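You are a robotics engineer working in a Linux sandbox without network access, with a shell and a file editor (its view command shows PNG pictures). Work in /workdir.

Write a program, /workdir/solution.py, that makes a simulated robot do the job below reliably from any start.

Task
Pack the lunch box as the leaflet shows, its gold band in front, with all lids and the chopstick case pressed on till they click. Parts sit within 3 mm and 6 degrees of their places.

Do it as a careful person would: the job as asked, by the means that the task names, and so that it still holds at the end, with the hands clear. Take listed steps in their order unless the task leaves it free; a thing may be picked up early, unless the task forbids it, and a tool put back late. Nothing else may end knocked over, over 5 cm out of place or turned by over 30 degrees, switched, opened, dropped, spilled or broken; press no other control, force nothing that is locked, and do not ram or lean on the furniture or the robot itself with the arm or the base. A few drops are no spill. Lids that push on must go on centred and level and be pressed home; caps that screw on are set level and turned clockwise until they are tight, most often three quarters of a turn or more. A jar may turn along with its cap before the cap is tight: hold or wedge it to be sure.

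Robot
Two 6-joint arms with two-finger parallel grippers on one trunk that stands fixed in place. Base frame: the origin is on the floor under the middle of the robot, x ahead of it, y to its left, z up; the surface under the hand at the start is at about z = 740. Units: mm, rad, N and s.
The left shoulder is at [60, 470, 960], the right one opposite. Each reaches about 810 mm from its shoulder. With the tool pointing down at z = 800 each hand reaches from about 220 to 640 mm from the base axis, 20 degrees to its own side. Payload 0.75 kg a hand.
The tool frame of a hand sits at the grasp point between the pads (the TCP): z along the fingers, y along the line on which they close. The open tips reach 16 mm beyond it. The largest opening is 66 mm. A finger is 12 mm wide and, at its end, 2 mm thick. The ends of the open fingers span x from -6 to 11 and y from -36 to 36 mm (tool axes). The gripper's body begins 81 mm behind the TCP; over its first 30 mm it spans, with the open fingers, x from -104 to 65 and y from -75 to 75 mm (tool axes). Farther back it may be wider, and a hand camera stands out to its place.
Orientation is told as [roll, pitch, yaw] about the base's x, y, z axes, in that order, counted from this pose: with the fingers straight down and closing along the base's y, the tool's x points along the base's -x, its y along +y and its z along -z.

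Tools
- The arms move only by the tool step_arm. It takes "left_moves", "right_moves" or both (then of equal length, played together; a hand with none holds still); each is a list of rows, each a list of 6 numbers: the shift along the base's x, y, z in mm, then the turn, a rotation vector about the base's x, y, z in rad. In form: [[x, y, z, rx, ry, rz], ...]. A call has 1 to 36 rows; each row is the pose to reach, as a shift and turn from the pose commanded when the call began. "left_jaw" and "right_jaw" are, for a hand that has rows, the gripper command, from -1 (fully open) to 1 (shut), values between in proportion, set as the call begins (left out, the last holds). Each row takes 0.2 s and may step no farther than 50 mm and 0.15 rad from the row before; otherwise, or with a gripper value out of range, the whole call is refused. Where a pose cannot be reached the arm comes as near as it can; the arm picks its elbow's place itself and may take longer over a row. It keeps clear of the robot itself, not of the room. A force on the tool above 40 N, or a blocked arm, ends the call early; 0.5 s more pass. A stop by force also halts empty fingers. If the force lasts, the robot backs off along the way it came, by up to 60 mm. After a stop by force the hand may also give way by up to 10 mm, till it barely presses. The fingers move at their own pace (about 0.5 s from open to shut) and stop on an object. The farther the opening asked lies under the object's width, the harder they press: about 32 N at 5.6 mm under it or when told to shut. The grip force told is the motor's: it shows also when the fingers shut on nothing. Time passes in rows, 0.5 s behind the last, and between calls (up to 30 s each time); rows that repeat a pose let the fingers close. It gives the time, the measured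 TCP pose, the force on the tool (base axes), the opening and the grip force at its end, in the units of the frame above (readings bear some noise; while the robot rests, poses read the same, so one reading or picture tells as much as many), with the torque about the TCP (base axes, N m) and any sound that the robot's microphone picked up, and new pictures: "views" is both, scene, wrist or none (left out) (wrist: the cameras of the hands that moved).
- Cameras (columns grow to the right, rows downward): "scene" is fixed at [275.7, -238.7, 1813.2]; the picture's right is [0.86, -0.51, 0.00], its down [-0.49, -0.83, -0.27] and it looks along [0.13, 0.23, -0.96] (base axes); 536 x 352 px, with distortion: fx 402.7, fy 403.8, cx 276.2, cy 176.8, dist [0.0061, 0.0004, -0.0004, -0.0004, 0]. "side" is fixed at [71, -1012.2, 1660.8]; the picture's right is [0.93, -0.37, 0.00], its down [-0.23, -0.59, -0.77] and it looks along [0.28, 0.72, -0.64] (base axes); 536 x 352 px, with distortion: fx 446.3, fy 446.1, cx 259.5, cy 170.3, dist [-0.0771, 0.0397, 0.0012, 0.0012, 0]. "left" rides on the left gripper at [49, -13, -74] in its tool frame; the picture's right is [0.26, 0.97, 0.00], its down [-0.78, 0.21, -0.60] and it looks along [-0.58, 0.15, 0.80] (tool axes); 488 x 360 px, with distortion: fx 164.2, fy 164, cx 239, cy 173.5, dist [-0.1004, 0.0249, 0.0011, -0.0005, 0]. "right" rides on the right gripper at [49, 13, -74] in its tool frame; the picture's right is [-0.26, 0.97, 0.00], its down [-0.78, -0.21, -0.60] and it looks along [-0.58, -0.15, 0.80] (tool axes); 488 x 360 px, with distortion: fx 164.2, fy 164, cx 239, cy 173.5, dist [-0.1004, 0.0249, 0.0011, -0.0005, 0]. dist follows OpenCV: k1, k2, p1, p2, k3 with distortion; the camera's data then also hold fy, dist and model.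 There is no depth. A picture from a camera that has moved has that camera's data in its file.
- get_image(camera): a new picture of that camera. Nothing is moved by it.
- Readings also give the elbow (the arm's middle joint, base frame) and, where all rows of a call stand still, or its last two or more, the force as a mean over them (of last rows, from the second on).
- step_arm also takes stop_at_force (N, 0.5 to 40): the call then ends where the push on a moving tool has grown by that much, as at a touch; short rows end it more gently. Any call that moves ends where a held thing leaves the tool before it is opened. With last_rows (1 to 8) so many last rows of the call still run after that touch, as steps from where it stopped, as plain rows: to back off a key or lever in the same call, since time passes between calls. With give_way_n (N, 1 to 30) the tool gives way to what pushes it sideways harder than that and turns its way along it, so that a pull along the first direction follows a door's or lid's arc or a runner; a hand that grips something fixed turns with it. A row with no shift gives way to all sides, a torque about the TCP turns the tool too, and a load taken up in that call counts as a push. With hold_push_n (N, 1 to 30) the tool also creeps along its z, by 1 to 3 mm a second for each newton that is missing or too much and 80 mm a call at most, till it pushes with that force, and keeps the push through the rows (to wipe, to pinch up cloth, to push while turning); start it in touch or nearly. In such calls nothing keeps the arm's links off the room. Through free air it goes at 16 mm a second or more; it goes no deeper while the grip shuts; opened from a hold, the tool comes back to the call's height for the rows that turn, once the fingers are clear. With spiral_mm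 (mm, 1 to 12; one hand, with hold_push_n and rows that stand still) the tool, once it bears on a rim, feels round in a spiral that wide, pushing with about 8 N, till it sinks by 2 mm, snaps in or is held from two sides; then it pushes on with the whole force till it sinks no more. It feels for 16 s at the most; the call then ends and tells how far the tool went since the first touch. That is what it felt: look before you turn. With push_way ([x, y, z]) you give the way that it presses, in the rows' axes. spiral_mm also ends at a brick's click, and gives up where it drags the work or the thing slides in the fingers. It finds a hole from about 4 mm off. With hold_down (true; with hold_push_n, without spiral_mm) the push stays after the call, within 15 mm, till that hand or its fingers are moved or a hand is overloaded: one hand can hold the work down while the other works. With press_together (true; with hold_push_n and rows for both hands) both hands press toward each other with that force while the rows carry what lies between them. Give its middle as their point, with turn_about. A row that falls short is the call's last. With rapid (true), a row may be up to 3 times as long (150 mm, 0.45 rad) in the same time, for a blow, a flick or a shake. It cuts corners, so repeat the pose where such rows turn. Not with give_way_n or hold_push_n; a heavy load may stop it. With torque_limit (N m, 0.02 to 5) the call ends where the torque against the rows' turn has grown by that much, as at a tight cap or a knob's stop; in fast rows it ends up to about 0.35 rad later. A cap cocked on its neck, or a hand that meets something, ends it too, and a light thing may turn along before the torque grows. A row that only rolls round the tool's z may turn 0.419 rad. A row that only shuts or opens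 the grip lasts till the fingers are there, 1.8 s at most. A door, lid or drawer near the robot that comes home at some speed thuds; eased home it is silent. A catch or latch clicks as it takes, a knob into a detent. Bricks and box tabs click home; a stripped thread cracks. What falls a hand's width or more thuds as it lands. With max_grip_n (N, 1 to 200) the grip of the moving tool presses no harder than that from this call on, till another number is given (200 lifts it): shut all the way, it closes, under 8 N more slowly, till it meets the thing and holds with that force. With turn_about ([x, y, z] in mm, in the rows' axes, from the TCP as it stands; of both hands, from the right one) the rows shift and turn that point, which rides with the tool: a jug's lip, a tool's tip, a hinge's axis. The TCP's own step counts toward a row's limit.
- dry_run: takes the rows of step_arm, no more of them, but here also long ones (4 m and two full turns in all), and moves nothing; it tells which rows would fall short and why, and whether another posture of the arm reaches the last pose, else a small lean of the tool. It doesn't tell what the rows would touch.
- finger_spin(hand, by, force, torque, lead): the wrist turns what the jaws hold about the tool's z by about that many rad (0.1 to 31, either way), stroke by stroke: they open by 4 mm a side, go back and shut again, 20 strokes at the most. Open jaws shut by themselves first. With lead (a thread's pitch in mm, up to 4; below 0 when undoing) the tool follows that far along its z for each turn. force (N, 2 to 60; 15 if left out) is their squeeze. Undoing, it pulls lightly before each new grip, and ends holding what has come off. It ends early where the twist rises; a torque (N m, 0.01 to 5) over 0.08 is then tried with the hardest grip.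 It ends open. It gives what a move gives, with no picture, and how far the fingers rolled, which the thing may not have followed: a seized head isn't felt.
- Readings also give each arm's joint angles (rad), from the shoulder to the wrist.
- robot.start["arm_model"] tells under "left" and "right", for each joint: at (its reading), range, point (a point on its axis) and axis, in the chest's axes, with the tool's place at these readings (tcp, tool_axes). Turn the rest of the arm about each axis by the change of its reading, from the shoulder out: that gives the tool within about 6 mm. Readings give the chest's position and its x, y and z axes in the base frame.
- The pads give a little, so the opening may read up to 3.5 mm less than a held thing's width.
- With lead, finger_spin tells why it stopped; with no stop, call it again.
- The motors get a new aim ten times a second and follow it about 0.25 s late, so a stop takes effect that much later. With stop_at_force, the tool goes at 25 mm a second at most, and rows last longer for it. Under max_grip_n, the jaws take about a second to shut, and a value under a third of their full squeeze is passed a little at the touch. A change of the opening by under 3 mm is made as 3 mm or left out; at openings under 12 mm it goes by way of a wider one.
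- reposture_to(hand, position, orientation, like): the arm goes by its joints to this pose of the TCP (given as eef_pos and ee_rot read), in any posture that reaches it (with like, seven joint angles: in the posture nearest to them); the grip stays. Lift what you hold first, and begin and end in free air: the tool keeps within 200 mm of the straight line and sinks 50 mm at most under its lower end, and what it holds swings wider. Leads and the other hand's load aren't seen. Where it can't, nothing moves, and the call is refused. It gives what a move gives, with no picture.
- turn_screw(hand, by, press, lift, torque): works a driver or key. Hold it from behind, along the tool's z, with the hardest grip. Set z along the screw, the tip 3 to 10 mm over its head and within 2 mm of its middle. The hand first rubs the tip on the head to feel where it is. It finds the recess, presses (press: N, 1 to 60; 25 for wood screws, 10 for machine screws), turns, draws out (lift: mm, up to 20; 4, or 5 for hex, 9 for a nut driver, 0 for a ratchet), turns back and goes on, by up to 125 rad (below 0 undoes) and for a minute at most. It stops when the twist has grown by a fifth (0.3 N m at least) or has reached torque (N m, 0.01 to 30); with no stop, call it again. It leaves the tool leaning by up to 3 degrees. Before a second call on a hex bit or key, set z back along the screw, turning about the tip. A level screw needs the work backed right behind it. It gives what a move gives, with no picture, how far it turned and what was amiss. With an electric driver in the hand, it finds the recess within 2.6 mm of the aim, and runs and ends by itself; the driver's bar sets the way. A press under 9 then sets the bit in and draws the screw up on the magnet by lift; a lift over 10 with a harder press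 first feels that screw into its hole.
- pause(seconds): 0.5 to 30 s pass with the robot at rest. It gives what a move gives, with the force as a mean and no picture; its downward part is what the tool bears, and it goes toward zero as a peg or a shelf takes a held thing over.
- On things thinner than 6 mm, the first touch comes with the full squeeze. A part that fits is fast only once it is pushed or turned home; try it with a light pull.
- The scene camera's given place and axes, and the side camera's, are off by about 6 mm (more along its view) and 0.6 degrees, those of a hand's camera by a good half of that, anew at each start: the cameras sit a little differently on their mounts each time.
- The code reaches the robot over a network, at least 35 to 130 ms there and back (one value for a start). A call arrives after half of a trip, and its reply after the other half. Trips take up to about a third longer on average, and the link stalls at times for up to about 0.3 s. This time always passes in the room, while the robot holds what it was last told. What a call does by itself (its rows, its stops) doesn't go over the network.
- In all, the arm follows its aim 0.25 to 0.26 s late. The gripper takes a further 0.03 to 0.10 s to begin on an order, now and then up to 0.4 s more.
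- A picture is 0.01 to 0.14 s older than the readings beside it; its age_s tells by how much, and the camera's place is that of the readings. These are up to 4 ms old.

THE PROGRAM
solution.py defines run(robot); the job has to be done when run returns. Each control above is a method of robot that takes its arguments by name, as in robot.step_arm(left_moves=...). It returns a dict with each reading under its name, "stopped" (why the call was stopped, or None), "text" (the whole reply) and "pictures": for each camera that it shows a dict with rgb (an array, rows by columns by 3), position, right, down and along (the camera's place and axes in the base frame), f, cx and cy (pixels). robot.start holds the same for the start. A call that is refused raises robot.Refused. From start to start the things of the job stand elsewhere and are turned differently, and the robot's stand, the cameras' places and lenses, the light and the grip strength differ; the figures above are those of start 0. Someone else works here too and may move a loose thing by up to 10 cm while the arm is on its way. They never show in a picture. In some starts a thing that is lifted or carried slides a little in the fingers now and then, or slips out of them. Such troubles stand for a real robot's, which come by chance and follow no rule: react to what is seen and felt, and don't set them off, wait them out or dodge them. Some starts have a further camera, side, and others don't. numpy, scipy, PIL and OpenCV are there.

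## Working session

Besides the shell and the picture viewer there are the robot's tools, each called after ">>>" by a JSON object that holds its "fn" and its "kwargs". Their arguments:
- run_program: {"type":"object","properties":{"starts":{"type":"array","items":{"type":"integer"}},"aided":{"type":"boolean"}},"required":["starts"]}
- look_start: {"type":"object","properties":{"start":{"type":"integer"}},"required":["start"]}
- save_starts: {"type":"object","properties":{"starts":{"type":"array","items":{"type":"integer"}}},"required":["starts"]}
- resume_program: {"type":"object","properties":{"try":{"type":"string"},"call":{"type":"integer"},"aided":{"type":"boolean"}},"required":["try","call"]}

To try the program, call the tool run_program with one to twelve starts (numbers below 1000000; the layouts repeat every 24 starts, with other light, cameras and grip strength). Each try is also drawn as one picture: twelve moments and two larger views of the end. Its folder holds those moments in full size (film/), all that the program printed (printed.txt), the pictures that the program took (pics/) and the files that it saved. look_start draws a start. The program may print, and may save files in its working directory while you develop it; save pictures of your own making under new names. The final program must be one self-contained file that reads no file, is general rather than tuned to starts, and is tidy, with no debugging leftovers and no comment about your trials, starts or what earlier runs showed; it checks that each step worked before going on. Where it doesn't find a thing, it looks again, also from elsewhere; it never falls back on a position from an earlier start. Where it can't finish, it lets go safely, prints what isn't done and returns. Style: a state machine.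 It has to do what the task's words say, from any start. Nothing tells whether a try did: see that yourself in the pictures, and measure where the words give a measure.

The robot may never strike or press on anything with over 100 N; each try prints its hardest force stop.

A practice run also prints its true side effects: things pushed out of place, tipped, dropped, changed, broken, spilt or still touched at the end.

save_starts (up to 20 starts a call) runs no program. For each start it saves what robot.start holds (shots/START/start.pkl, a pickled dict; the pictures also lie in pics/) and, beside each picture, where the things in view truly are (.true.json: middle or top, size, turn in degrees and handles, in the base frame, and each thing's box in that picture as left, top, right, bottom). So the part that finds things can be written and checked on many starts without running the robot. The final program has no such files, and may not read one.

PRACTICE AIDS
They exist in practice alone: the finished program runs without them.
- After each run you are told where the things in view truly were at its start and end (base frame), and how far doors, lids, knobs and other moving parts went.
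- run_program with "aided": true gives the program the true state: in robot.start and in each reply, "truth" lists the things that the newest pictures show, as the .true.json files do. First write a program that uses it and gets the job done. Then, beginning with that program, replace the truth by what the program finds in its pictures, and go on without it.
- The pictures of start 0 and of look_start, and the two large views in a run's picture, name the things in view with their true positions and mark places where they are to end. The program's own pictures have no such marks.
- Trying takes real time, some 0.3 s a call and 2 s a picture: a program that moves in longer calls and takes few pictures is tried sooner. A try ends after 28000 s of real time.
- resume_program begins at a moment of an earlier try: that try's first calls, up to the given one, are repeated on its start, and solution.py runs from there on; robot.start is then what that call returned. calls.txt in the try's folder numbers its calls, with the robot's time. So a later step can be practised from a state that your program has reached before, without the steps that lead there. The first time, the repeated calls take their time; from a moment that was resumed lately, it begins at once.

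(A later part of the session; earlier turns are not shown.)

```bash
cd /workdir; cat src/h_job.py; cat harness.py
```

```text
# ---------------------------------------------------------------- the job

SURVEY = {"left": ((300, 80), (330, 290), (560, 250)), "right": ((300, -130), (300, -380), (540, -330))}


def distance(a, b):
    return length((a[0] - b[0])[:2])


class Job:
    """The state machine: each state is a method that gives the next."""

    def __init__(self, robot):
        self.arms = [Arm(robot, "left"), Arm(robot, "right")]
        self.arm = self.scene = self.station = None
        self.part = self.plan = self.final = None                   # the part in work, and what is to become of it
        self.slides = self.stops = 0

    def run(self):
        state = self.survey
        state = getattr(self, 'resume', state) #dbg
        while state is not None:
            say('STATE', state.__name__, self.part.kind.name if self.part else '') #dbg
            remember(self, state) #dbg
            try:
                state = state()
            except Stopped:
                state = self.recover

    # ---- moving and looking

    def use(self, arm):
        """Get the other hand out of this one's way."""
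        for other in self.arms:
            if other is not arm and distance(other.pose, rest_pose(other)) > 20:
                travel(other, rest_pose(other))
        self.arm = arm

    def above(self, tool, grip=None, room=10.0):
        """A tool pose raised till the hand, and the part that it has by this grip, clear all that stands about."""
        lowest = apply(tool, hand_points(OPEN))[:, 2].min()
        if grip is not None:
            lowest = min(lowest, apply(compose(tool, inverse(grip)), block(self.part.kind.size))[:, 2].min())
        return raised(tool, self.scene.top([self.part]) + room - lowest)

    def look_over(self, arm, point, height=300.0, roll=0.0):
        self.use(arm)
        travel(arm, view_pose(arm, point, height, back=30.0, roll=roll))
        return arm.look()

    def nearest_arm(self, point):
        return min(self.arms, key=lambda arm: length(point - arm.shoulder))

    def see_box(self, view, spread=4.0):
        """Follow the box in this view; tells whether it is seen about where it was."""
        fit = fit_box(view, self.scene.box, [spread, spread, 0.5, 0.002, 0.002, spread / 150])
        say('box', view.arm.side, difference(fit.pose, self.scene.box)[[0, 1, 2, 5]] * [1, 1, 1, 100], round(fit.support, 2), fit.count) #dbg
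        if fit.support < 0.7 or fit.count < 25:
            return False
        self.scene.move_box(flat_pose(*fit.pose[0][:2], TABLE, yaw_of(fit.pose)))
        return True

    def find_box(self):
        """Look for the box from above, with one hand and then with the other."""
        for arm, roll in itertools.product(sorted(self.arms, key=lambda a: length(self.scene.box[0] - a.shoulder)), (0.0, 0.8)):
            view = self.look_over(arm, self.scene.box[0], 330.0, roll * arm.sign)
            guess = search_box(view, self.scene.box[0][:2] - 300, self.scene.box[0][:2] + 300)
            if guess is not None:
                guess = fit_box(view, aligned(guess, self.scene.box), [15, 15, 1, 0.003, 0.003, 0.1], (16, 10, 6, 4, 2.5)).pose
                self.scene.move_box(flat_pose(*guess[0][:2], TABLE, yaw_of(guess)))
                if self.see_box(view):
                    return
        raise Failed("the lunch box is not found again")

    def see_part(self, part, view, spread=4.0, least=0.6):
        """Follow a part in this view; tells whether it is seen about where it was."""
        fit = fit_part(part.kind, [view], part.pose, (spread, 0.5, 0.003, spread / 100))
        say('part', part.kind.name, view.arm.side, difference(fit.pose, part.pose)[[0, 1, 2, 5]] * [1, 1, 1, 100], round(fit.support, 2), fit.count) #dbg
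        if fit.support < least or fit.count < 15:
            return False
        part.pose = flat_pose(*fit.pose[0][:2], part.pose[0][2], yaw_of(fit.pose))
        return True

    def see_start(self, view, spread, least=0.6):
        """Follow the part that is to be taken, and the plan with it."""
        before = self.part.pose
        seen = self.see_part(self.part, view, spread, least)
        self.plan.start = compose(compose(self.part.pose, inverse(before)), self.plan.start)
        return seen

    def see_held(self, view):
        """Measure the grip on the part in work, and leave that part out of the view."""
        plan, kind = self.plan, self.part.kind
        expected = compose(view.tool, inverse(plan.grip))
        fit = fit_part(kind, [view], expected, (3.0, 1.5, 0.02, 0.03), (12, 7, 4, 2.5))
        say('held', difference(compose(inverse(expected), fit.pose), flat_pose(0, 0, 0)) * [1, 1, 1, 100, 100, 100], round(fit.support, 2), fit.count, view.width) #dbg
        if fit.support > 0.5 and fit.count >= 12:
            slide = difference(fit.pose, expected)
            if kind.roughness > 0.5:
                slide *= max(0.0, 1 - kind.roughness / (length(slide[:3]) + 1e-9))
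            plan.grip = compose(inverse(nudged(expected, slide)), view.tool)
        view.hide(apply(compose(view.tool, inverse(plan.grip)), block(CLIP if kind is BOX_LID else kind.size)))

    def see_goal(self, view, spread):
        """Follow what the part is to be put in or on; tells whether that is seen about where it was."""
        scene, plan, base = self.scene, self.plan, self.part.base if self.final else None
        if beyond(plan.goal[0], scene.box, BOX) > 0:
            return True
        before = base.pose if base else scene.box
        seen = scene.lid.packed or self.see_box(view, spread)
        if base:
            seen = self.see_part(base, view, min(spread, 1.5) if seen else spread) or seen
        plan.goal = compose(compose(base.pose if base else scene.box, inverse(before)), plan.goal)
        return seen

    def holding(self):
        width = self.part.kind.pinch[0] if self.part else 0.0
        return self.arm.shut and 0.85 * width - 4 < self.arm.width < width + 6 and self.arm.width > 1.0

    def let_go(self, width):
        """Open the fingers to this width, and draw the hand straight up."""
        arm = self.arm
        tool = arm.pose
        arm.grip(width, rows=4)
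        arm.move(raised(tool, 22), pace=7)
        arm.move(self.above(tool, room=25.0), pace=20)
        arm.grip(OPEN)

    # ---- states

    def survey(self):
        for arm in self.arms:
            arm.restart()
            travel(arm, rest_pose(arm))
        box, views = calibrate_arms(self.arms)
        for arm in self.arms:
            self.use(arm)
            touch(arm, floor_spots(box))
        for view in views:
            view.update()
        extra['cal'] = [(a.offset, a.mount, a.base) for a in self.arms]; extra['box'] = box #dbg
        for roll in (0.0, 1.0, -1.0):
            views += [self.look_over(arm, np.r_[spot, TABLE], 340.0, roll) for arm in self.arms for spot in SURVEY[arm.side]]
            self.scene = Scene(box, views)
            extra['scene'] = self.scene #dbg
            if self.scene.find_all(views):
                self.use(self.nearest_arm(self.scene.tray[0]))
                touch(self.arm, apply(self.scene.tray, [[-34, 0, 4], [34, 0, 4]]))
                self.station = plan_station(self.scene, self.arms)
                return self.clear_way
        raise Failed("not all parts are found, so nothing is packed")

    def clear_way(self):
        """Park the cups and their lids that stand where the box has to go."""
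        path = plan_slide(self.scene, self.station)
        for part in self.scene.of(CUP, CUP_LID):
            if part.pose[0][2] < TABLE + 2 and min(beyond(part.pose[0], box, BOX) for box in path) < 48:
                self.part = part
                return self.approach
        self.part = None
        return self.fetch_box

    def fetch_box(self):
        """Slide the box toward its station, held by a wall."""
        scene = self.scene
        self.slides += 1
        path = plan_slide(scene, self.station)
        arm, grip, count = plan_drag(scene, self.arms, path)
        if self.slides > 8 or arm is None:
            raise Failed("the box cannot be brought within reach")
        self.use(arm)
        arm.grip(30)
        before = scene.box
        travel(arm, raised(compose(scene.box, grip), 70))
        if not self.see_box(arm.look()):
            self.find_box()
            return self.clear_way
        if distance(scene.box, before) > 8:
            return self.clear_way
        arm.move(raised(compose(scene.box, grip), 30))
        arm.settle(raised(compose(scene.box, grip), 30), within=2.0)
        arm.move(compose(scene.box, grip), pace=10)
        arm.grip(0, rows=5)
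        say('wall', arm.width) #dbg
        if arm.width > 1.0:
            arm.move(*(compose(box, grip) for box in path[:count]), pace=14)
            scene.move_box(path[count - 1])
        self.let_go(18)
        self.find_box()
        error = difference(scene.box, self.station)
        say('station error', error[:2], round(np.degrees(error[5]), 1)) #dbg
        if length(error[:2]) < 7 and abs(error[5]) < 0.06:
            self.station = None
            for arm in (self.arm, self.arms[1 - self.arms.index(self.arm)]):
                self.use(arm)
                touch(arm, floor_spots(scene.box))
            return self.next_step
        return self.clear_way

    def next_step(self):
        if self.station is not None:
            return self.clear_way
        self.part = next((part for part in self.scene.parts if not part.packed), None)
        return self.approach if self.part else self.finish

    def approach(self):
        """Plan how to take the part, and measure it from above that grip."""
        part = self.part
        part.tries += 1
        if part.tries > 8:
            raise Failed(f"the {part.kind.name} does not get to its place")
        goals = parking(self.scene, part) if self.station else [self.scene.place_of(part)]
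        _, self.plan, direct = plan_route(self.scene, self.arms, part, goals)
        self.final = direct and not self.station
        plan, arm = self.plan, self.plan.arm
        if arm is None:
            raise Failed(f"no hand can bring the {part.kind.name} to its place")
        say('plan', arm.side, round(plan.effort, 1), apply(plan.grip, PAD), np.round(np.degrees(np.arccos(-plan.grip[1][2, 2]))), self.final) #dbg
        self.use(arm)
        arm.grip(OPEN, rows=1)
        if not part.kind.round and not self.see_start(self.look_over(arm, part.pose[0], 230.0), 4.0):
            return self.search_part
        travel(arm, self.above(compose(plan.start, plan.grip), room=20.0))
        return self.take if self.see_start(arm.look(), 4.0 if part.kind.round else 1.5) else self.search_part

    def search_part(self):
        """Look for the part round where it was, then all over the table."""
        part, scene, views = self.part, self.scene, []
        near = [(self.nearest_arm(part.pose[0]), part.pose[0], 150.0)]
        far = [(arm, np.r_[spot, TABLE], 600.0) for arm in self.arms for spot in SURVEY[arm.side]]
        for (arm, spot, span), roll in itertools.product(near + far, (0.0, 1.2, -1.2)):
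            views = views[-8:] + [self.look_over(arm, spot, 260.0, roll)]
            low, high = np.maximum(part.pose[0][:2] - span, WORK_LOW), np.minimum(part.pose[0][:2] + span, WORK_HIGH)
            pose = next(scene.candidates(part, views, low, high), None)
            if pose is not None:
                part.pose = pose[0], rot_z(yaw_of(part.pose if part.kind.round else pose))
                return self.next_step
        raise Failed(f"the {part.kind.name} is not found again")

    def recover(self):
        """After a stop: go on with the part if it is still in the hand, else look for it."""
        self.stops += 1
        if self.stops > 12 or self.scene is None:
            raise Failed("the hands are stopped again and again")
        if self.holding():
            self.arm.move(self.above(self.arm.pose, self.plan.grip), pace=12)
            return self.carry
        if self.arm.shut and self.part:
            self.part.pose = flat_pose(*self.arm.pose[0][:2], TABLE, yaw_of(compose(self.arm.pose, inverse(self.plan.grip))))
        self.arm.move(self.above(self.arm.pose, room=25.0), pace=12)
        self.arm.grip(OPEN)
        return self.search_part if self.part else self.next_step

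    def take(self):
        """Measure the part once more from just above it, grip it and lift it."""
        part, plan, arm = self.part, self.plan, self.arm
        kind, tool = part.kind, compose(plan.start, plan.grip)
        solids = self.scene.solids([part])
        openings = [min(kind.pinch[0] + more, OPEN) for more in (20, 14, 9, 6)]
        opening = next((w for w in openings if clearance(apply(tool, hand_points(w)), solids) > 3), kind.pinch[0] + 4)
        rise = kind.size[2] - kind.pinch[1] + 16
        arm.move(raised(tool, rise), pace=20)
        if not self.see_start(arm.look(), 1.5, least=0.45):
            return self.search_part
        tool = compose(plan.start, plan.grip)
        arm.grip(opening)
        arm.settle(raised(tool, rise), within=1.2)
        arm.move(raised(tool, 0.7), pace=8)
        say('at', difference(arm.pose, tool) * [1, 1, 1, 100, 100, 100]) #dbg
        arm.grip(0, kind.squeeze, rows=9)
        say('gripped', arm.width, arm.reply[arm.side + '_grip_force'], difference(arm.pose, tool) * [1, 1, 1, 100, 100, 100]) #dbg
        if not self.holding():
            self.let_go(opening)
            return self.search_part
        astray = apply(inverse(plan.start), apply(arm.pose, PAD)) - apply(plan.grip, PAD)
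        plan.grip = plan.grip[0] + astray * [1, 0, 1], plan.grip[1]
        arm.move(raised(tool, 20), pace=7)
        arm.move(self.above(tool, plan.grip), pace=20)
        return self.carry

    def carry(self):
        """Bring the part over its goal, and measure both: first from afar, then from close by."""
        plan, arm = self.plan, self.arm
        hover = self.above(compose(plan.goal, plan.grip), plan.grip, 45.0)
        travel(arm, hover, hover[0][2], pace=25)
        for spread in (4.0, 1.2):
            view = arm.look()
            self.see_held(view)
            self.see_goal(view, spread)
            hover = self.above(compose(plan.goal, plan.grip), plan.grip, 7.0)
            arm.move(hover, pace=15)
            arm.settle(hover, inverse(plan.grip)[0], tries=1 if spread > 2 else 4)
        say('over', difference(compose(arm.pose, inverse(plan.grip)), compose(hover, inverse(plan.grip))) * [1, 1, 1, 100, 100, 100]) #dbg
        if self.part.kind in (LONG_DIVIDER, SHORT_DIVIDER):
            return self.slot_in
        return self.set_on if self.part.kind.snaps and self.final else self.set_down

    def slot_in(self):
        """Dip one end of a divider into the box and lead it to the wall; then level it and lower it between the ribs."""
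        part, plan, arm = self.part, self.plan, self.arm
        size = part.kind.size[0]

        def held(end, rise, inset, height):
            corner, tilt = np.array([end * size / 2, 0, 0]), rot_y(end * rise / size)
            return compose(compose(plan.goal, (corner - tilt @ corner + [-end * inset, 0, height], tilt)), plan.grip)
        end = max((1, -1), key=lambda end: min(arm.margin(held(end, 15, 4, 58)), 20) + end * apply(plan.grip, PAD)[0] / 20)
        arm.move(held(end, 15, 4, 58), pace=10)
        arm.settle(held(end, 15, 4, 58), inverse(plan.grip)[0], within=1.0)
        arm.move(held(end, 15, 4, 44), pace=5)
        arm.move(held(end, 15, -3.5, 44), pace=2)
        arm.move(held(end, 0, -3.2, 44), pace=4)
        arm.move(held(end, 0, -2.8, 40), pace=2)
        arm.sink(46, 14.0, step=4.0)
        say('down', difference(compose(arm.pose, inverse(plan.grip)), plan.goal) * [1, 1, 1, 100, 100, 100], arm.push) #dbg
        part.pose = plan.goal
        arm.move(arm.pose)
        self.let_go(14)
        return self.inspect

    def set_down(self):
        part, plan, arm = self.part, self.plan, self.arm
        tool = compose(plan.goal, plan.grip)
        arm.move(tool, pace=7)
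        say('down', difference(compose(arm.pose, inverse(plan.grip)), plan.goal) * [1, 1, 1, 100, 100, 100], arm.push) #dbg
        part.pose = plan.goal
        self.let_go(part.kind.pinch[0] + (4 if beyond(plan.goal[0], self.scene.box, BOX) < 0 else 12))
        return self.inspect

    def set_on(self):
        """Lower a lid or the case till it bears on its seat."""
        part, plan, arm = self.part, self.plan, self.arm
        arm.move(raised(compose(plan.goal, plan.grip), 10), pace=7)
        clicks = arm.clicks
        arm.sink(18, 6.0 if part.kind is CUP_LID else 25.0)
        say('down', difference(compose(arm.pose, inverse(plan.grip)), plan.goal) * [1, 1, 1, 100, 100, 100], arm.push) #dbg
        peek(self, True) #dbg
        part.pose, part.clicked = plan.goal, arm.clicks > clicks
        arm.move(arm.pose)
        self.let_go(part.kind.pinch[0] + 4)
        return self.inspect if part.clicked else self.press

    def press(self):
        """Press on the middle of a lid or the case with the shut fingers, till it clicks."""
        part, arm = self.part, self.arm
        self.see_part(part, arm.look(), 2.0)
        tool = compose(self.plan.goal, self.plan.grip)[1]
        top = apply(part.pose, (part.kind.size[2] - 7 * (part.kind is BOX_LID)) * UP)
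        tool = top - tool @ TIP, tool
        arm.grip(0, rows=4)
        arm.move(raised(tool, 22), pace=15)
        arm.settle(raised(tool, 22))
        arm.move(raised(tool, 9), pace=6)
        clicks = arm.clicks
        arm.sink(24, 33.0)
        part.clicked = arm.clicks > clicks
        arm.move(raised(tool, 12), pace=5)
        arm.move(self.above(tool, room=25.0))
        arm.grip(OPEN)
        return self.inspect

    def inspect(self):
        part, arm, scene = self.part, self.arm, self.scene
        view = arm.look()
        if beyond(part.pose[0], scene.box, BOX) < 0 and not scene.lid.packed:
            self.see_box(view, 2.0)
        self.see_part(part, view)
        if self.final:
            say('PLACED', part.kind.name, difference(compose(inverse(scene.place_of(part)), part.pose), flat_pose(0, 0, 0))[[0, 1, 5]] * [1, 1, 100], part.clicked) #dbg
            part.packed = True
        return self.next_step

    def finish(self):
        for arm in self.arms:
            travel(arm, rest_pose(arm))


def run(robot):
    try:
        Job(robot).run()
    except Failed as failure:
        print(f"Not done: {failure}.")


def peek(job, leave=False): #dbg
    other = job.arms[1 - job.arms.index(job.arm)] #dbg
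    if not PEEK: return #dbg
    target = job.plan.goal[0] + 30 * UP #dbg
    pose = view_pose(other, target, 170, back=230) #dbg
    if distance(other.pose, pose) > 20: travel(other, pose, 950) #dbg
    other.look(); say('peek') #dbg
    if leave: travel(other, rest_pose(other), 950) #dbg
PEEK = True #dbg
import pickle, traceback, numpy as np, builtins
np.set_printoptions(suppress=True,precision=1,linewidth=170)
class Proxy:
    def __init__(s,robot):
        s._r=robot; s.start=robot.start; s.Refused=robot.Refused; s.log=[('start',None,robot.start)]; s.f=open('dbg.txt','w'); s.extra={}; s.t=0; s.base=0
    def __getattr__(s,n):
        f=getattr(s._r,n)
        def g(**k):
            r=f(**k); s.log.append((n,k,r)); s.t=r.get('time_s',s.t)
            if r.get('stopped'): s.say('STOPPED',r['stopped'])
            for key in r:
                if key not in s.start and not key.endswith('mean force') and 'allow a turn' not in key and key not in('stopped','text','pictures','taken','truth') and 'stopped in' not in key: s.say('KEY',key,r[key])
            for l in r.get('text','').split('\n'):
                if 'click' in l or 'thud' in l or 'slip' in l: s.say('TEXT',l)
            return r
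        return g
    def say(s,*a): print(f'[{len(s.log)-1+s.base} {s.t:.0f}s]',*a,file=s.f,flush=True)
class Pk(pickle.Pickler):
    def persistent_id(s,o):
        import core
        if isinstance(o,Proxy): return ('robot',)
        if isinstance(o,core.Kind): return ('kind',o.name)
        if isinstance(o,dict) and 'text' in o and 'pictures' in o: return ('reply',{k:v for k,v in o.items() if k not in('pictures','truth')})
def dumps(o):
    import io; f=io.BytesIO(); Pk(f).dump(o); return f.getvalue()
def loads(b,robot=None):
    import io,core
    class U(pickle.Unpickler):
        def persistent_load(s,p):
            if p[0]=='robot': return robot
            if p[0]=='reply': return p[1]
            return next(k for k in vars(core).values() if isinstance(k,core.Kind) and k.name==p[1])
    return U(io.BytesIO(b)).load()
def job_at(run,call,robot=None):
    S=pickle.load(open(f'/workdir/runs/{run}/extra.pkl','rb'))['states']; name,b=[(n,b) for c,n,b in S if c<=call][-1]
    job=loads(b,robot); job.resume=getattr(job,name); return job
def resumed(run,call,fn=None):
    def go(robot):
        import core
        job=job_at(run,call,robot); robot.base=call
        for a in job.arms: a.read(robot.start)
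        try: (fn or core.Job.run)(job)
        except core.Failed as e: print('Not done',e)
    return wrap(go)
def wrap(fn):
    def run(robot):
        p=Proxy(robot); builtins.say=p.say; builtins.extra=p.extra
        builtins.remember=lambda job,state: p.extra.setdefault('states',[]).append((len(p.log)-1+p.base,state.__name__,(job.__dict__.pop('resume',0),dumps(job))[1]))
        try: fn(p)
        except Exception: traceback.print_exc(file=p.f); print(traceback.format_exc()[-900:])
        p.extra['base']=p.base; p.extra.pop('scene',None); pickle.dump(p.log,open('log.pkl','wb')); pickle.dump(p.extra,open('extra.pkl','wb')); p.f.close()
    return run
def truths(robot,name,reply=None):
    return [t for t in (reply or robot.start)['truth'] if t['name']==name]
```

View /workdir/start0/pics/000_scene.png

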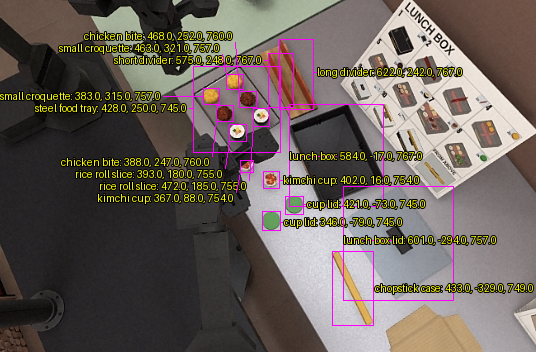

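```bash
cd /workdir; ls runs | tail -5; ls runs/020_start7; grep -v '  sink' runs/020_start7/dbg.txt | cut -c1-170 | head -330
```

```text
017_start7
018_start3
018_start7
019_start7
020_start7
calls.txt
dbg.txt
extra.pkl
film
film.png
log.pkl
pics
printed.txt
solution.py
[0 0s] STATE survey 
[78 153s] level left 1.61 [440.8  20.5 744. ]
[89 175s] level right 2.1 [436.3 -89.4 744. ]
[111 212s] cand long divider 0.76 [537.4 230.  743.9] 0.9 479
[111 212s] cand short divider 0.66 [488.5 234.1 744.2] 0.54 223
[111 212s] cand croquette 0.94 [313.8 298.  743.9] 1.0 164
[111 212s] cand croquette 0.93 [392.9 282.1 743.8] 0.95 158
[111 212s] cand chicken bite 0.92 [303.9 228.5 743.9] 0.92 152
[111 212s] cand chicken bite 0.92 [382.3 215.1 743.9] 0.99 164
[111 212s] cand rice roll 0.69 [ 645.  -612.4  744. ] 0.29 34
[111 212s] cand rice roll 0.56 [371.4 150.6 744. ] 0.73 87
[111 212s] cand rice roll 0.69 [ 645.  -612.4  744. ] 0.29 34
[111 212s] cand rice roll 0.53 [ 700.7 -652.1  744. ] 0.14 17
[111 212s] cand rice roll 0.5 [604.8  74.2 744. ] 0.22 28
[111 212s] cand rice roll 0.45 [291.9 163.  744. ] 0.51 76
[111 212s] cand rice roll 0.42 [ 279.8 -619.4  744. ] 0.08 10
[111 212s] cand rice roll 0.4 [620.8  -9.6 744. ] 0.28 36
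[111 212s] cand rice roll 0.39 [ 636.  -111.3  744. ] 0.28 41
[111 212s] cand kimchi cup 0.91 [264.4 -22.1 740.1] 0.73 86
[111 212s] cand kimchi cup 0.9 [304.1  51.  740. ] 0.77 92
[111 212s] cand cup lid 0.95 [ 334.6 -171.2  739.9] 0.99 168
[111 212s] cand cup lid 0.95 [ 259.8 -104.2  740.2] 0.99 154
[111 212s] cand box lid 0.88 [ 469.4 -291.8  739.8] 0.95 201
[111 212s] cand chopstick case 0.9 [ 288.6 -327.3  738.3] 0.95 357
[131 254s] cand long divider 0.69 [536.3 229.6 745.3] 0.93 501
[131 254s] cand short divider 0.63 [488.7 235.2 745.4] 0.8 307
[131 254s] cand croquette 0.94 [313.3 297.8 743.9] 1.0 170
[131 254s] cand croquette 0.93 [391.9 285.1 743.8] 0.98 165
[131 254s] cand chicken bite 0.93 [301.6 230.3 743.9] 1.0 165
[131 254s] cand chicken bite 0.92 [379.9 216.  743.9] 1.0 165
[131 254s] cand rice roll 0.65 [ 644.8 -611.7  744. ] 0.29 35
[131 254s] cand rice roll 0.54 [370.4 148.7 743.9] 0.86 105
[131 254s] cand rice roll 0.65 [ 644.8 -611.7  744. ] 0.29 35
[131 254s] cand rice roll 0.53 [ 702.5 -651.6  744. ] 0.13 12
[131 254s] cand rice roll 0.5 [604.8  74.2 744. ] 0.22 28
[131 254s] cand rice roll 0.45 [291.9 162.5 743.9] 0.78 107
[131 254s] cand kimchi cup 0.91 [264.4 -21.9 740. ] 0.91 117
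[131 254s] cand kimchi cup 0.91 [303.8  48.8 740.1] 0.83 101
[131 254s] cand cup lid 0.95 [ 334.1 -170.9  739.6] 1.0 171
[131 254s] cand cup lid 0.95 [ 259.5 -104.   740.1] 0.98 154
[131 254s] cand box lid 0.89 [ 469.2 -291.6  739.9] 0.97 205
[131 254s] cand chopstick case 0.9 [ 287.5 -326.6  739.8] 0.94 310
[141 284s] level left -1.18 [346.8 257.  744. ]
[143 289s] station [298. -24. 740.] 0.0 [ 1.2  1.4  4.6  4.3 10.1  3.9  2.4  2.8]
[143 289s] station [300.6 -15.  740. ] -6.000000000000001 [1.3 1.3 4.6 4.4 8.8 3.8 2.3 2.4]
[143 289s] station [303.2 -15.  740. ] -12.000000000000002 [1.3 1.2 4.7 4.4 9.7 4.  2.7 2.3]
[143 289s] station [305.9 -24.  740. ] -18.0 [ 1.4  1.2  4.9  4.5 12.9  4.8  2.9  2.2]
[143 289s] station [308.5 -33.  740. ] -24.000000000000004 [ 1.5  1.3  5.3  4.7 15.1  7.   3.   2.2]
[143 289s] STATE clear_way 
[143 289s] STATE approach kimchi cup
[143 289s] plan right 0.7 [ 0.  0. 21.] 0.0 False
[148 300s] part kimchi cup right [ 1.2 -0.7  0.3 -0. ] 0.98 48
[148 300s] STATE take kimchi cup
[151 303s] part kimchi cup right [-0.2  0.   0.2 -0. ] 1.0 48
[155 311s] at [-1.7  0.2  0.2 -0.3  0.5 -0.6]
[156 315s] gripped 39.4 5.6 [-1.5  0.2 -0.5 -0.3  0.5 -0.6]
[158 318s] STATE carry kimchi cup
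[161 324s] held [ 0.4 -0.4  1.3 -0.   1.1  0. ] 0.52 16 39.4
[165 329s] held [-0.   0.3 -0.6  0.4 -0.1  0. ] 0.71 22 39.4
[170 340s] over [-0.1 -0.4  0.4 -0.2 -0.  -0.4]
[170 340s] STATE set_down kimchi cup
[171 343s] down [-0.3  0.4  0.4  0.2  0.1 -0.5] 3.9
[175 349s] STATE inspect kimchi cup
[177 350s] part kimchi cup right [-0.5  1.3 -0.4  0. ] 1.0 49
[177 350s] STATE next_step kimchi cup
[177 350s] STATE clear_way kimchi cup
[177 350s] STATE approach kimchi cup
[177 350s] plan right 0.8 [ 0.  0. 21.] 5.0 False
[181 357s] part kimchi cup right [ 0.9  3.7 -0.  -0. ] 1.0 48
[181 357s] STATE take kimchi cup
[184 360s] part kimchi cup right [ 0.1 -0.1 -0.  -0. ] 1.0 47
[188 367s] at [-0.7 -0.4 -0.  -0.2  0.6 -0.3]
[189 371s] gripped 39.4 6.8 [-1.1 -0.6 -0.4 -0.2  0.6 -0.3]
[191 375s] STATE carry kimchi cup
[194 381s] held [ 0.7 -0.3  1.2 -0.1  0.8 -0. ] 0.63 19 39.4
[198 386s] held [ 0.2 -0.2  0.1 -0.5  0.2  0. ] 0.67 20 39.4
[201 392s] over [-0.3 -0.7  0.6 -0.5 -0.3 -0. ]
[201 392s] STATE set_down kimchi cup
[202 395s] down [-0.8  0.7  0.2 -0.  -0.   0. ] 3.8
[206 402s] STATE inspect kimchi cup
[208 403s] part kimchi cup right [-0.4 -0.1 -0.4  0. ] 1.0 48
[208 403s] STATE next_step kimchi cup
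[208 403s] STATE clear_way kimchi cup
[208 403s] STATE approach cup lid
[208 403s] plan right 2.4 [0. 0. 7.] 0.0 False
[212 409s] part cup lid right [ 0.2 -0.3 -0.2  0. ] 1.0 58
[212 409s] STATE take cup lid
[215 412s] part cup lid right [-0.1  0.3 -0.2 -0. ] 1.0 56
[218 418s] at [-0.5  0.   1.  -0.1  0.1  0.4]
[219 420s] gripped 46.2 7.7 [-0.3 -0.1 -0.2  0.2  0.   0.6]
[221 424s] STATE carry cup lid
[224 428s] held [ 0.8 -1.2  0.9  1.9  2.5  0. ] 0.71 30 46.2
[228 433s] held [-0.2  0.3 -0.5  1.3  1.8 -0. ] 0.76 32 46.2
[230 437s] over [-0.1  0.6  0.9  0.2 -0.4 -0.1]
[230 437s] STATE set_down cup lid
[231 440s] down [-0.7  0.8  0.1 -0.2  0.3 -0.3] 3.5
[235 446s] STATE inspect cup lid
[237 447s] part cup lid right [ 0.5  0.7 -0.6 -0. ] 1.0 58
[237 447s] STATE next_step cup lid
[237 447s] STATE clear_way cup lid
[237 447s] STATE approach cup lid
[237 447s] plan right 2.5 [0. 0. 7.] 0.0 False
[241 454s] part cup lid right [ 0.5  0.1 -0.5 -0. ] 1.0 58
[241 454s] STATE take cup lid
[244 457s] part cup lid right [ 0.   0.4 -0.8 -0. ] 1.0 56
[247 462s] at [-0.3  0.2  1.3 -0.1  0.3 -0.6]
[248 466s] gripped 46.7 5.5 [-0.4 -0.  -0.1 -0.3  0.  -0.3]
[250 470s] STATE carry cup lid
[253 476s] held [ 0.9 -0.7 -0.1  2.   2.1  0. ] 0.74 31 46.7
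[257 481s] held [-0.3  0.1 -0.6  2.   1.7  0. ] 0.81 34 46.7
[259 485s] over [ 0.5 -0.4  0.2  0.1 -0.4 -0.1]
[259 485s] STATE set_down cup lid
[260 488s] down [-1.   0.9 -0.3 -0.2  0.7  0.4] 2.9
[264 494s] STATE inspect cup lid
[266 496s] part cup lid right [-0.8  0.3 -0.8 -0. ] 1.0 58
[266 496s] STATE next_step cup lid
[266 496s] STATE clear_way cup lid
[266 496s] STATE fetch_box 
[270 504s] box right [ 0.2 -0.7 -1.1 -0. ] 0.89 56
[274 511s] wall 3.5
[282 527s] box right [-0.   0.2 -1.  -0.1] 0.76 96
[282 527s] station error [ 4.5 -1.4] -0.8
[290 540s] level right -0.11 [268.8 -67.5 744. ]
[300 561s] level left 0.82 [281.8  41.7 744. ]
[302 565s] STATE next_step 
[302 565s] STATE approach long divider
[302 565s] plan left 1.3 [20.  0. 35.] 0.0 True
[306 570s] part long divider left [ 0.4  2.3 -0.1 -0.1] 0.77 141
[309 576s] part long divider left [-1.3  1.3  0.1  0.2] 0.92 140
[309 576s] STATE take long divider
[312 579s] part long divider left [0.3 0.6 0.2 0. ] 0.88 131
[317 589s] at [ 0.  -0.6  1.   0.4 -0.2 -0.4]
[318 592s] gripped 2.4 32.6 [-0.2 -0.5  0.   0.3 -0.  -0.6]
[320 595s] STATE carry long divider
[323 601s] held [-0.   0.8  0.1  0.4 -0.2  0.2] 1.0 39 2.4
[323 601s] box left [-0.4 -2.  -0.5 -0.2] 0.81 55
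[327 606s] held [-0.  -0.1  0.   0.  -0.2  0.1] 0.97 39 2.4
[327 606s] box left [-0.1 -0.3 -0.7 -0.1] 0.76 38
[329 610s] over [-0.4 -0.5  0.   0.  -0.2 -0.1]
[329 610s] STATE slot_in long divider
[346 634s] down [ 0.2  1.7  1.4  0.2  0.  -0. ] 13.9
[351 642s] STATE inspect long divider
[353 643s] box left [ 0.5  0.5 -0.7 -0.1] 0.82 62
[353 643s] part long divider left [ 0.3 -0.6  0.3  0.3] 0.99 154
[353 643s] PLACED long divider [   0.5    0.4 -313.9] False
[353 643s] STATE next_step long divider
[353 643s] STATE approach short divider
[353 643s] plan left 1.3 [20.  0. 35.] 0.0 True
[357 650s] part short divider left [-1.7  0.   0.  -0. ] 0.96 133
[360 656s] part short divider left [-1.  -0.4  0.1 -0.1] 0.86 115
[360 656s] STATE take short divider
[363 659s] part short divider left [ 0.2  0.3  0.2 -0.1] 0.88 115
[366 664s] at [ 0.7  0.5  1.5  0.1 -0.2  0.1]
[367 667s] gripped 2.4 33.0 [ 0.5  0.6  1.1  0.  -0.  -0.3]
[369 670s] STATE carry short divider
[372 677s] held [-0.8  1.4  0.1  1.3  2.1 -0.5] 0.85 41 2.4
[372 677s] box left [ 0.3 -0.5 -2.1  0.3] 0.65 55
[376 682s] held [-0.3  0.  -0.   0.4  1.6 -0.1] 0.94 45 2.4
[376 682s] box left [ 0.4 -0.2 -0.4  0.2] 0.74 51
[379 688s] over [ 0.8  0.1 -0.5  0.1  0.3 -0.6]
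[379 688s] STATE slot_in short divider
[396 712s] down [-1.1 -1.1  1.3 -0.7 -0.3 -0.3] 9.9
[401 720s] STATE inspect short divider
[403 721s] box left [-0.3  0.5 -0.8  0. ] 0.83 79
[403 721s] part short divider left [ 0.2  0.5 -0.   0.4] 0.78 104
[403 721s] PLACED short divider [   0.1    0.5 -313.8] False
[403 721s] STATE next_step short divider
[403 721s] STATE approach croquette
[403 721s] plan left 4.6 [ 0.   0.  13.5] 0.0 True
[407 730s] part croquette left [-0.3  0.8  0.   0. ] 1.0 56
[407 730s] STATE take croquette
[410 732s] part croquette left [-0.1  0.1 -0.  -0. ] 1.0 55
[414 740s] at [ 0.9  1.   1.  -0.   0.1  0.3]
[415 743s] gripped 40.8 4.8 [ 1.   1.7  1.1  0.5 -0.2  0.5]
[417 747s] STATE carry croquette
[420 752s] held [-1.2 -0.2  0.2  0.2 -0.3  0. ] 0.97 39 40.8
[420 752s] box left [-0.8  0.3 -0.7 -0. ] 0.74 51
[424 758s] held [-0.8 -0.1  0.1  0.2 -0.2  0. ] 0.97 39 40.8
[424 758s] box left [ 0.7 -1.1 -2.1 -0.3] 0.77 51
[427 764s] over [ 0.1  0.2 -0.   0.   0.1 -0.3]
[427 764s] STATE set_down croquette
[428 767s] down [ 0.4  0.3  1.3 -0.   0.3 -0. ] 4.5
[432 774s] STATE inspect croquette
[434 775s] box left [ 1.6  0.2 -1.9 -0.6] 0.71 61
[434 775s] part croquette left [-0.9  0.2  0.1 -0. ] 1.0 56
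[434 775s] PLACED croquette [-0.1 -0.9 -0. ] False
[434 775s] STATE next_step croquette
[434 775s] STATE approach croquette
[434 775s] plan left 4.4 [ 0.   0.  13.5] 0.0 True
[438 780s] part croquette left [-0.   0.3  0.1  0. ] 1.0 56
[438 780s] STATE take croquette
[441 783s] part croquette left [-0.2  0.1  0.  -0. ] 1.0 55
[444 789s] at [ 1.2  0.2  2.3 -0.2 -0.3 -0.2]
[445 792s] gripped 41.0 4.6 [ 0.3  0.9  1.2  0.  -0.1 -0. ]
[447 796s] STATE carry croquette
[450 800s] held [-0.8 -0.2  0.7  0.1 -0.5 -0. ] 0.97 39 41.0
[450 800s] box left [-1.1  2.2 -0.7 -0.1] 0.68 41
[454 806s] held [-0.8 -0.6  1.1 -0.1 -0.3  0. ] 0.88 36 41.0
[454 806s] box left [-0.6 -0.5 -2.  -0.4] 0.85 55
[456 810s] over [ 0.   0.2  0.3 -0.4  0.3  0.3]
[456 810s] STATE set_down croquette
[457 813s] down [-0.5 -0.   0.7 -0.1  0.   0.3] 6.2
[461 820s] STATE inspect croquette
[463 821s] box left [ 0.7  2.3 -0.9 -0.4] 0.82 67
[463 821s] part croquette left [-0.9 -2.6  0.1 -0. ] 0.8 45
[463 821s] PLACED croquette [ 2.7 -0.5 -0. ] False
[463 821s] STATE next_step croquette
[463 821s] STATE approach chicken bite
[463 821s] plan left 10.2 [ 0.   0.  15.5] 15.0 True
[467 831s] part chicken bite left [ 0.8  0.4 -0.  -0. ] 1.0 55
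[467 831s] STATE take chicken bite
[470 834s] part chicken bite left [-0.1 -0.5 -0.1 -0. ] 0.93 50
[473 840s] at [0.5 0.2 0.6 0.3 0.5 0.1]
[474 843s] gripped 38.1 3.0 [ 0.7  0.3 -0.4  0.1  0.2  0.1]
[476 847s] STATE carry chicken bite
[479 853s] held [ 1.3 -0.   0.3  0.1  0.2  0. ] 0.5 19 38.1
[479 853s] box left [ 1.8 -0.5 -0.4  0.5] 0.68 59
[483 858s] held [ 1.   0.4  0.2 -0.1  0.1 -0. ] 0.42 16 38.1
[483 858s] box left [ 1.5 -0.6 -0.5  0.5] 0.76 63
[488 868s] over [-0.  -1.5  3.3 -0.9 -0.3 -0.2]
[488 868s] STATE set_down chicken bite
[489 872s] down [ 0.3 -1.   1.8 -0.4 -0.   0.2] 2.5
[493 879s] STATE inspect chicken bite
[495 880s] box left [ 1.2 -0.8 -0.8  0.4] 0.82 101
[495 880s] part chicken bite left [-1.2 -0.3  0.   0. ] 0.65 36
[495 880s] PLACED chicken bite [ 0.5 -1.2  0. ] False
[495 880s] STATE next_step chicken bite
[495 880s] STATE approach chicken bite
[495 880s] plan left 4.3 [ 0.   0.  15.5] 5.0 True
[500 892s] part chicken bite left [ 0.5  0.7  0.  -0. ] 0.98 53
[500 892s] STATE take chicken bite
[503 895s] part chicken bite left [ 0.1  0.3 -0.   0. ] 0.89 49
[508 905s] at [ 1.1 -0.   1.6 -0.   0.2  0.1]
[509 909s] gripped 38.1 3.2 [0.6 1.3 0.5 0.2 0.5 0.6]
[511 913s] STATE carry chicken bite
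[514 918s] held [-0.9 -0.7  0.2  0.  -0.1 -0. ] 0.84 32 38.1
[514 918s] box left [-0.6  0.1 -0.3  0. ] 0.81 30
[518 923s] held [-0.7 -0.2  0.1 -0.  -0.2 -0. ] 0.58 22 38.1
[518 923s] box left [-0.2 -0.2 -0.5 -0.3] 0.7 30
[523 934s] over [-0.  -0.5  0.8  0.1 -0.3  0.1]
[523 934s] STATE set_down chicken bite
[524 937s] down [ 0.9  0.5  1.3  0.1 -0.4 -0. ] 3.6
[528 944s] STATE inspect chicken bite
[530 945s] box left [-0.2 -0.1 -0.6 -0. ] 0.88 58
[530 945s] part chicken bite left [0.9 0.8 0.  0. ] 0.6 33
[530 945s] PLACED chicken bite [-0.9  0.8  0. ] False
[530 945s] STATE next_step chicken bite
[530 945s] STATE approach rice roll
[530 945s] plan left 2.0 [ 0.  0. 18.] 0.0 True
[534 950s] part rice roll left [-0.8  1.3 -0.5 -0. ] 1.0 51
[534 950s] STATE take rice roll
[537 953s] part rice roll left [ 0.  -0.2 -0.6  0. ] 0.92 45
[542 963s] at [-0.4  0.5  0.7  0.4  0.5 -0. ]
[543 967s] gripped 34.3 5.4 [-0.4  1.7 -0.9  0.6  0.5 -0.6]
[545 971s] STATE carry rice roll
[548 975s] held [-1.5  1.5 -2.6 -0.2  1.3  0. ] 0.45 14 34.3
[548 975s] box left [-1.2 -0.6 -0.8 -0.2] 0.9 83
[552 980s] held [-1.2  0.3 -3.4 -0.5  1.8  0. ] 0.38 12 34.3
[552 980s] box left [ 0.  -0.5 -0.4  0. ] 1.0 70
[554 984s] over [ 0.  -0.1 -0.6  0.   0.2 -0.1]
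[554 984s] STATE set_down rice roll
[555 987s] down [ 1.  -0.2  2.9 -0.   0.2 -0.4] 6.5
[559 994s] STATE inspect rice roll
[561 995s] box left [ 0.2  0.1 -0.5  0.1] 0.93 99
[561 995s] part rice roll left [1.1 1.1 0.  0. ] 1.0 51
[561 995s] PLACED rice roll [-1.3  1.   0. ] False
[561 995s] STATE next_step rice roll
[561 995s] STATE approach rice roll
[561 995s] plan left 2.2 [ 0.  0. 18.] 0.0 True
[565 1000s] part rice roll left [-1.   0.6 -0.5  0. ] 1.0 51
[565 1000s] STATE take rice roll
[568 1003s] part rice roll left [-0.2 -0.5 -0.6 -0. ] 0.94 47
[572 1011s] at [0.2 1.3 0.3 0.3 0.2 0. ]
[573 1015s] gripped 36.7 2.6 [-0.4  1.3 -0.1  0.2  0.3  0. ]
[575 1018s] STATE carry rice roll
[578 1022s] held [ 0.   0.5 -1.8 -0.5  0.3 -0. ] 0.56 18 36.7
[578 1022s] box left [-0.6  1.8 -0.6 -0.1] 0.93 53
[582 1028s] held [ 0.1 -2.   0.9 -0.9 -0.9 -0. ] 0.5 15 36.7
[582 1028s] box left [ 0.2 -0.3 -0.4  0.4] 0.94 48
[584 1031s] over [-0.1  0.1 -0.1 -0.2  0.   0.4]
[584 1031s] STATE set_down rice roll
[585 1034s] down [ 1.1  0.2  0.3 -0.  -0.5  0.1] 2.5
[589 1041s] STATE inspect rice roll
[591 1042s] box left [-0.2 -0.5 -1.  -0.3] 0.96 87
[591 1042s] part rice roll left [1.  2.1 0.  0. ] 1.0 51
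[591 1042s] PLACED rice roll [-2.2  0.8  0. ] False
[591 1042s] STATE next_step rice roll
[591 1042s] STATE approach kimchi cup
[591 1042s] plan right 1.4 [ 0.  0. 21.] 5.0 True
[596 1053s] part kimchi cup right [ 0.1 -0.1 -0.4  0. ] 1.0 48
[596 1053s] STATE take kimchi cup
[599 1056s] part kimchi cup right [-0.  -0.1 -0.6  0. ] 1.0 47
[603 1063s] at [-0.5  0.6  1.3  0.3  0.   0.4]
[604 1067s] gripped 40.0 6.9 [-1.1  0.5  0.4  0.2  0.2  0.2]
[606 1070s] STATE carry kimchi cup
[609 1076s] held [-0.3 -0.3 -1.5  0.1 -0.5 -0. ] 0.84 26 40.0
[609 1076s] box right [ 0.4  1.9 -1.1  0.2] 0.82 78
[613 1081s] held [-0.2  0.  -0.1 -0.1  0.5  0. ] 0.84 26 40.0
[613 1081s] box right [ 0.4 -0.1 -0.7 -0. ] 0.86 57
[616 1087s] over [-0.5  0.   0.6 -0.1  0.2  0.1]
[616 1087s] STATE set_down kimchi cup
[617 1090s] down [-0.5  0.2  0.5 -0.5  0.3 -0. ] 6.2
[621 1097s] STATE inspect kimchi cup
[623 1098s] box right [ 0.2  0.2 -0.8  0.1] 0.9 75
[623 1098s] part kimchi cup right [-0.   0.4 -0.3  0. ] 0.92 44
[623 1098s] PLACED kimchi cup [-0.4 -0.1 12.8] False
[623 1098s] STATE next_step kimchi cup
[623 1098s] STATE approach kimchi cup
[623 1098s] plan right 1.6 [ 0.  0. 21.] 5.0 True
[627 1105s] part kimchi cup right [ 0.3 -0.1 -0.4 -0. ] 1.0 48
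[627 1105s] STATE take kimchi cup
[630 1108s] part kimchi cup right [-0.5  0.2 -0.5  0. ] 0.98 46
[633 1114s] at [ 0.9  0.3  1.4  0.3  0.2 -0.4]
[634 1117s] gripped 40.0 3.6 [-0.3 -0.2 -0.1  0.1  0.4 -0.1]
[636 1120s] STATE carry kimchi cup
[639 1126s] held [ 0.5 -0.5 -1.8  1.1 -0.9 -0. ] 0.75 24 40.0
[639 1126s] box right [-0.8 -0.3 -0.9 -0.3] 0.89 68
[643 1131s] held [-0.4  1.3 -1.3  2.4 -0.5  0. ] 0.97 31 40.0
[643 1131s] box right [ 0.5 -0.4 -0.9 -0.1] 0.91 61
[645 1135s] over [ 0.1  0.  -1.2 -0.5  0.1 -0.2]
[645 1135s] STATE set_down kimchi cup
[646 1138s] down [-0.7  0.3  1.2 -0.1  0.  -0. ] 3.9
[650 1144s] STATE inspect kimchi cup
[652 1145s] box right [-0.1  0.7 -1.   0. ] 0.94 82
[652 1145s] part kimchi cup right [-0.7  0.  -0.4  0. ] 0.94 45
[652 1145s] PLACED kimchi cup [ 0.1 -0.7 12.5] False
[652 1145s] STATE next_step kimchi cup
[652 1145s] STATE approach cup lid
[652 1145s] plan right 3.4 [0. 0. 7.] 0.0 True
[656 1152s] part cup lid right [-0.2  0.2 -0.6 -0. ] 1.0 57
```

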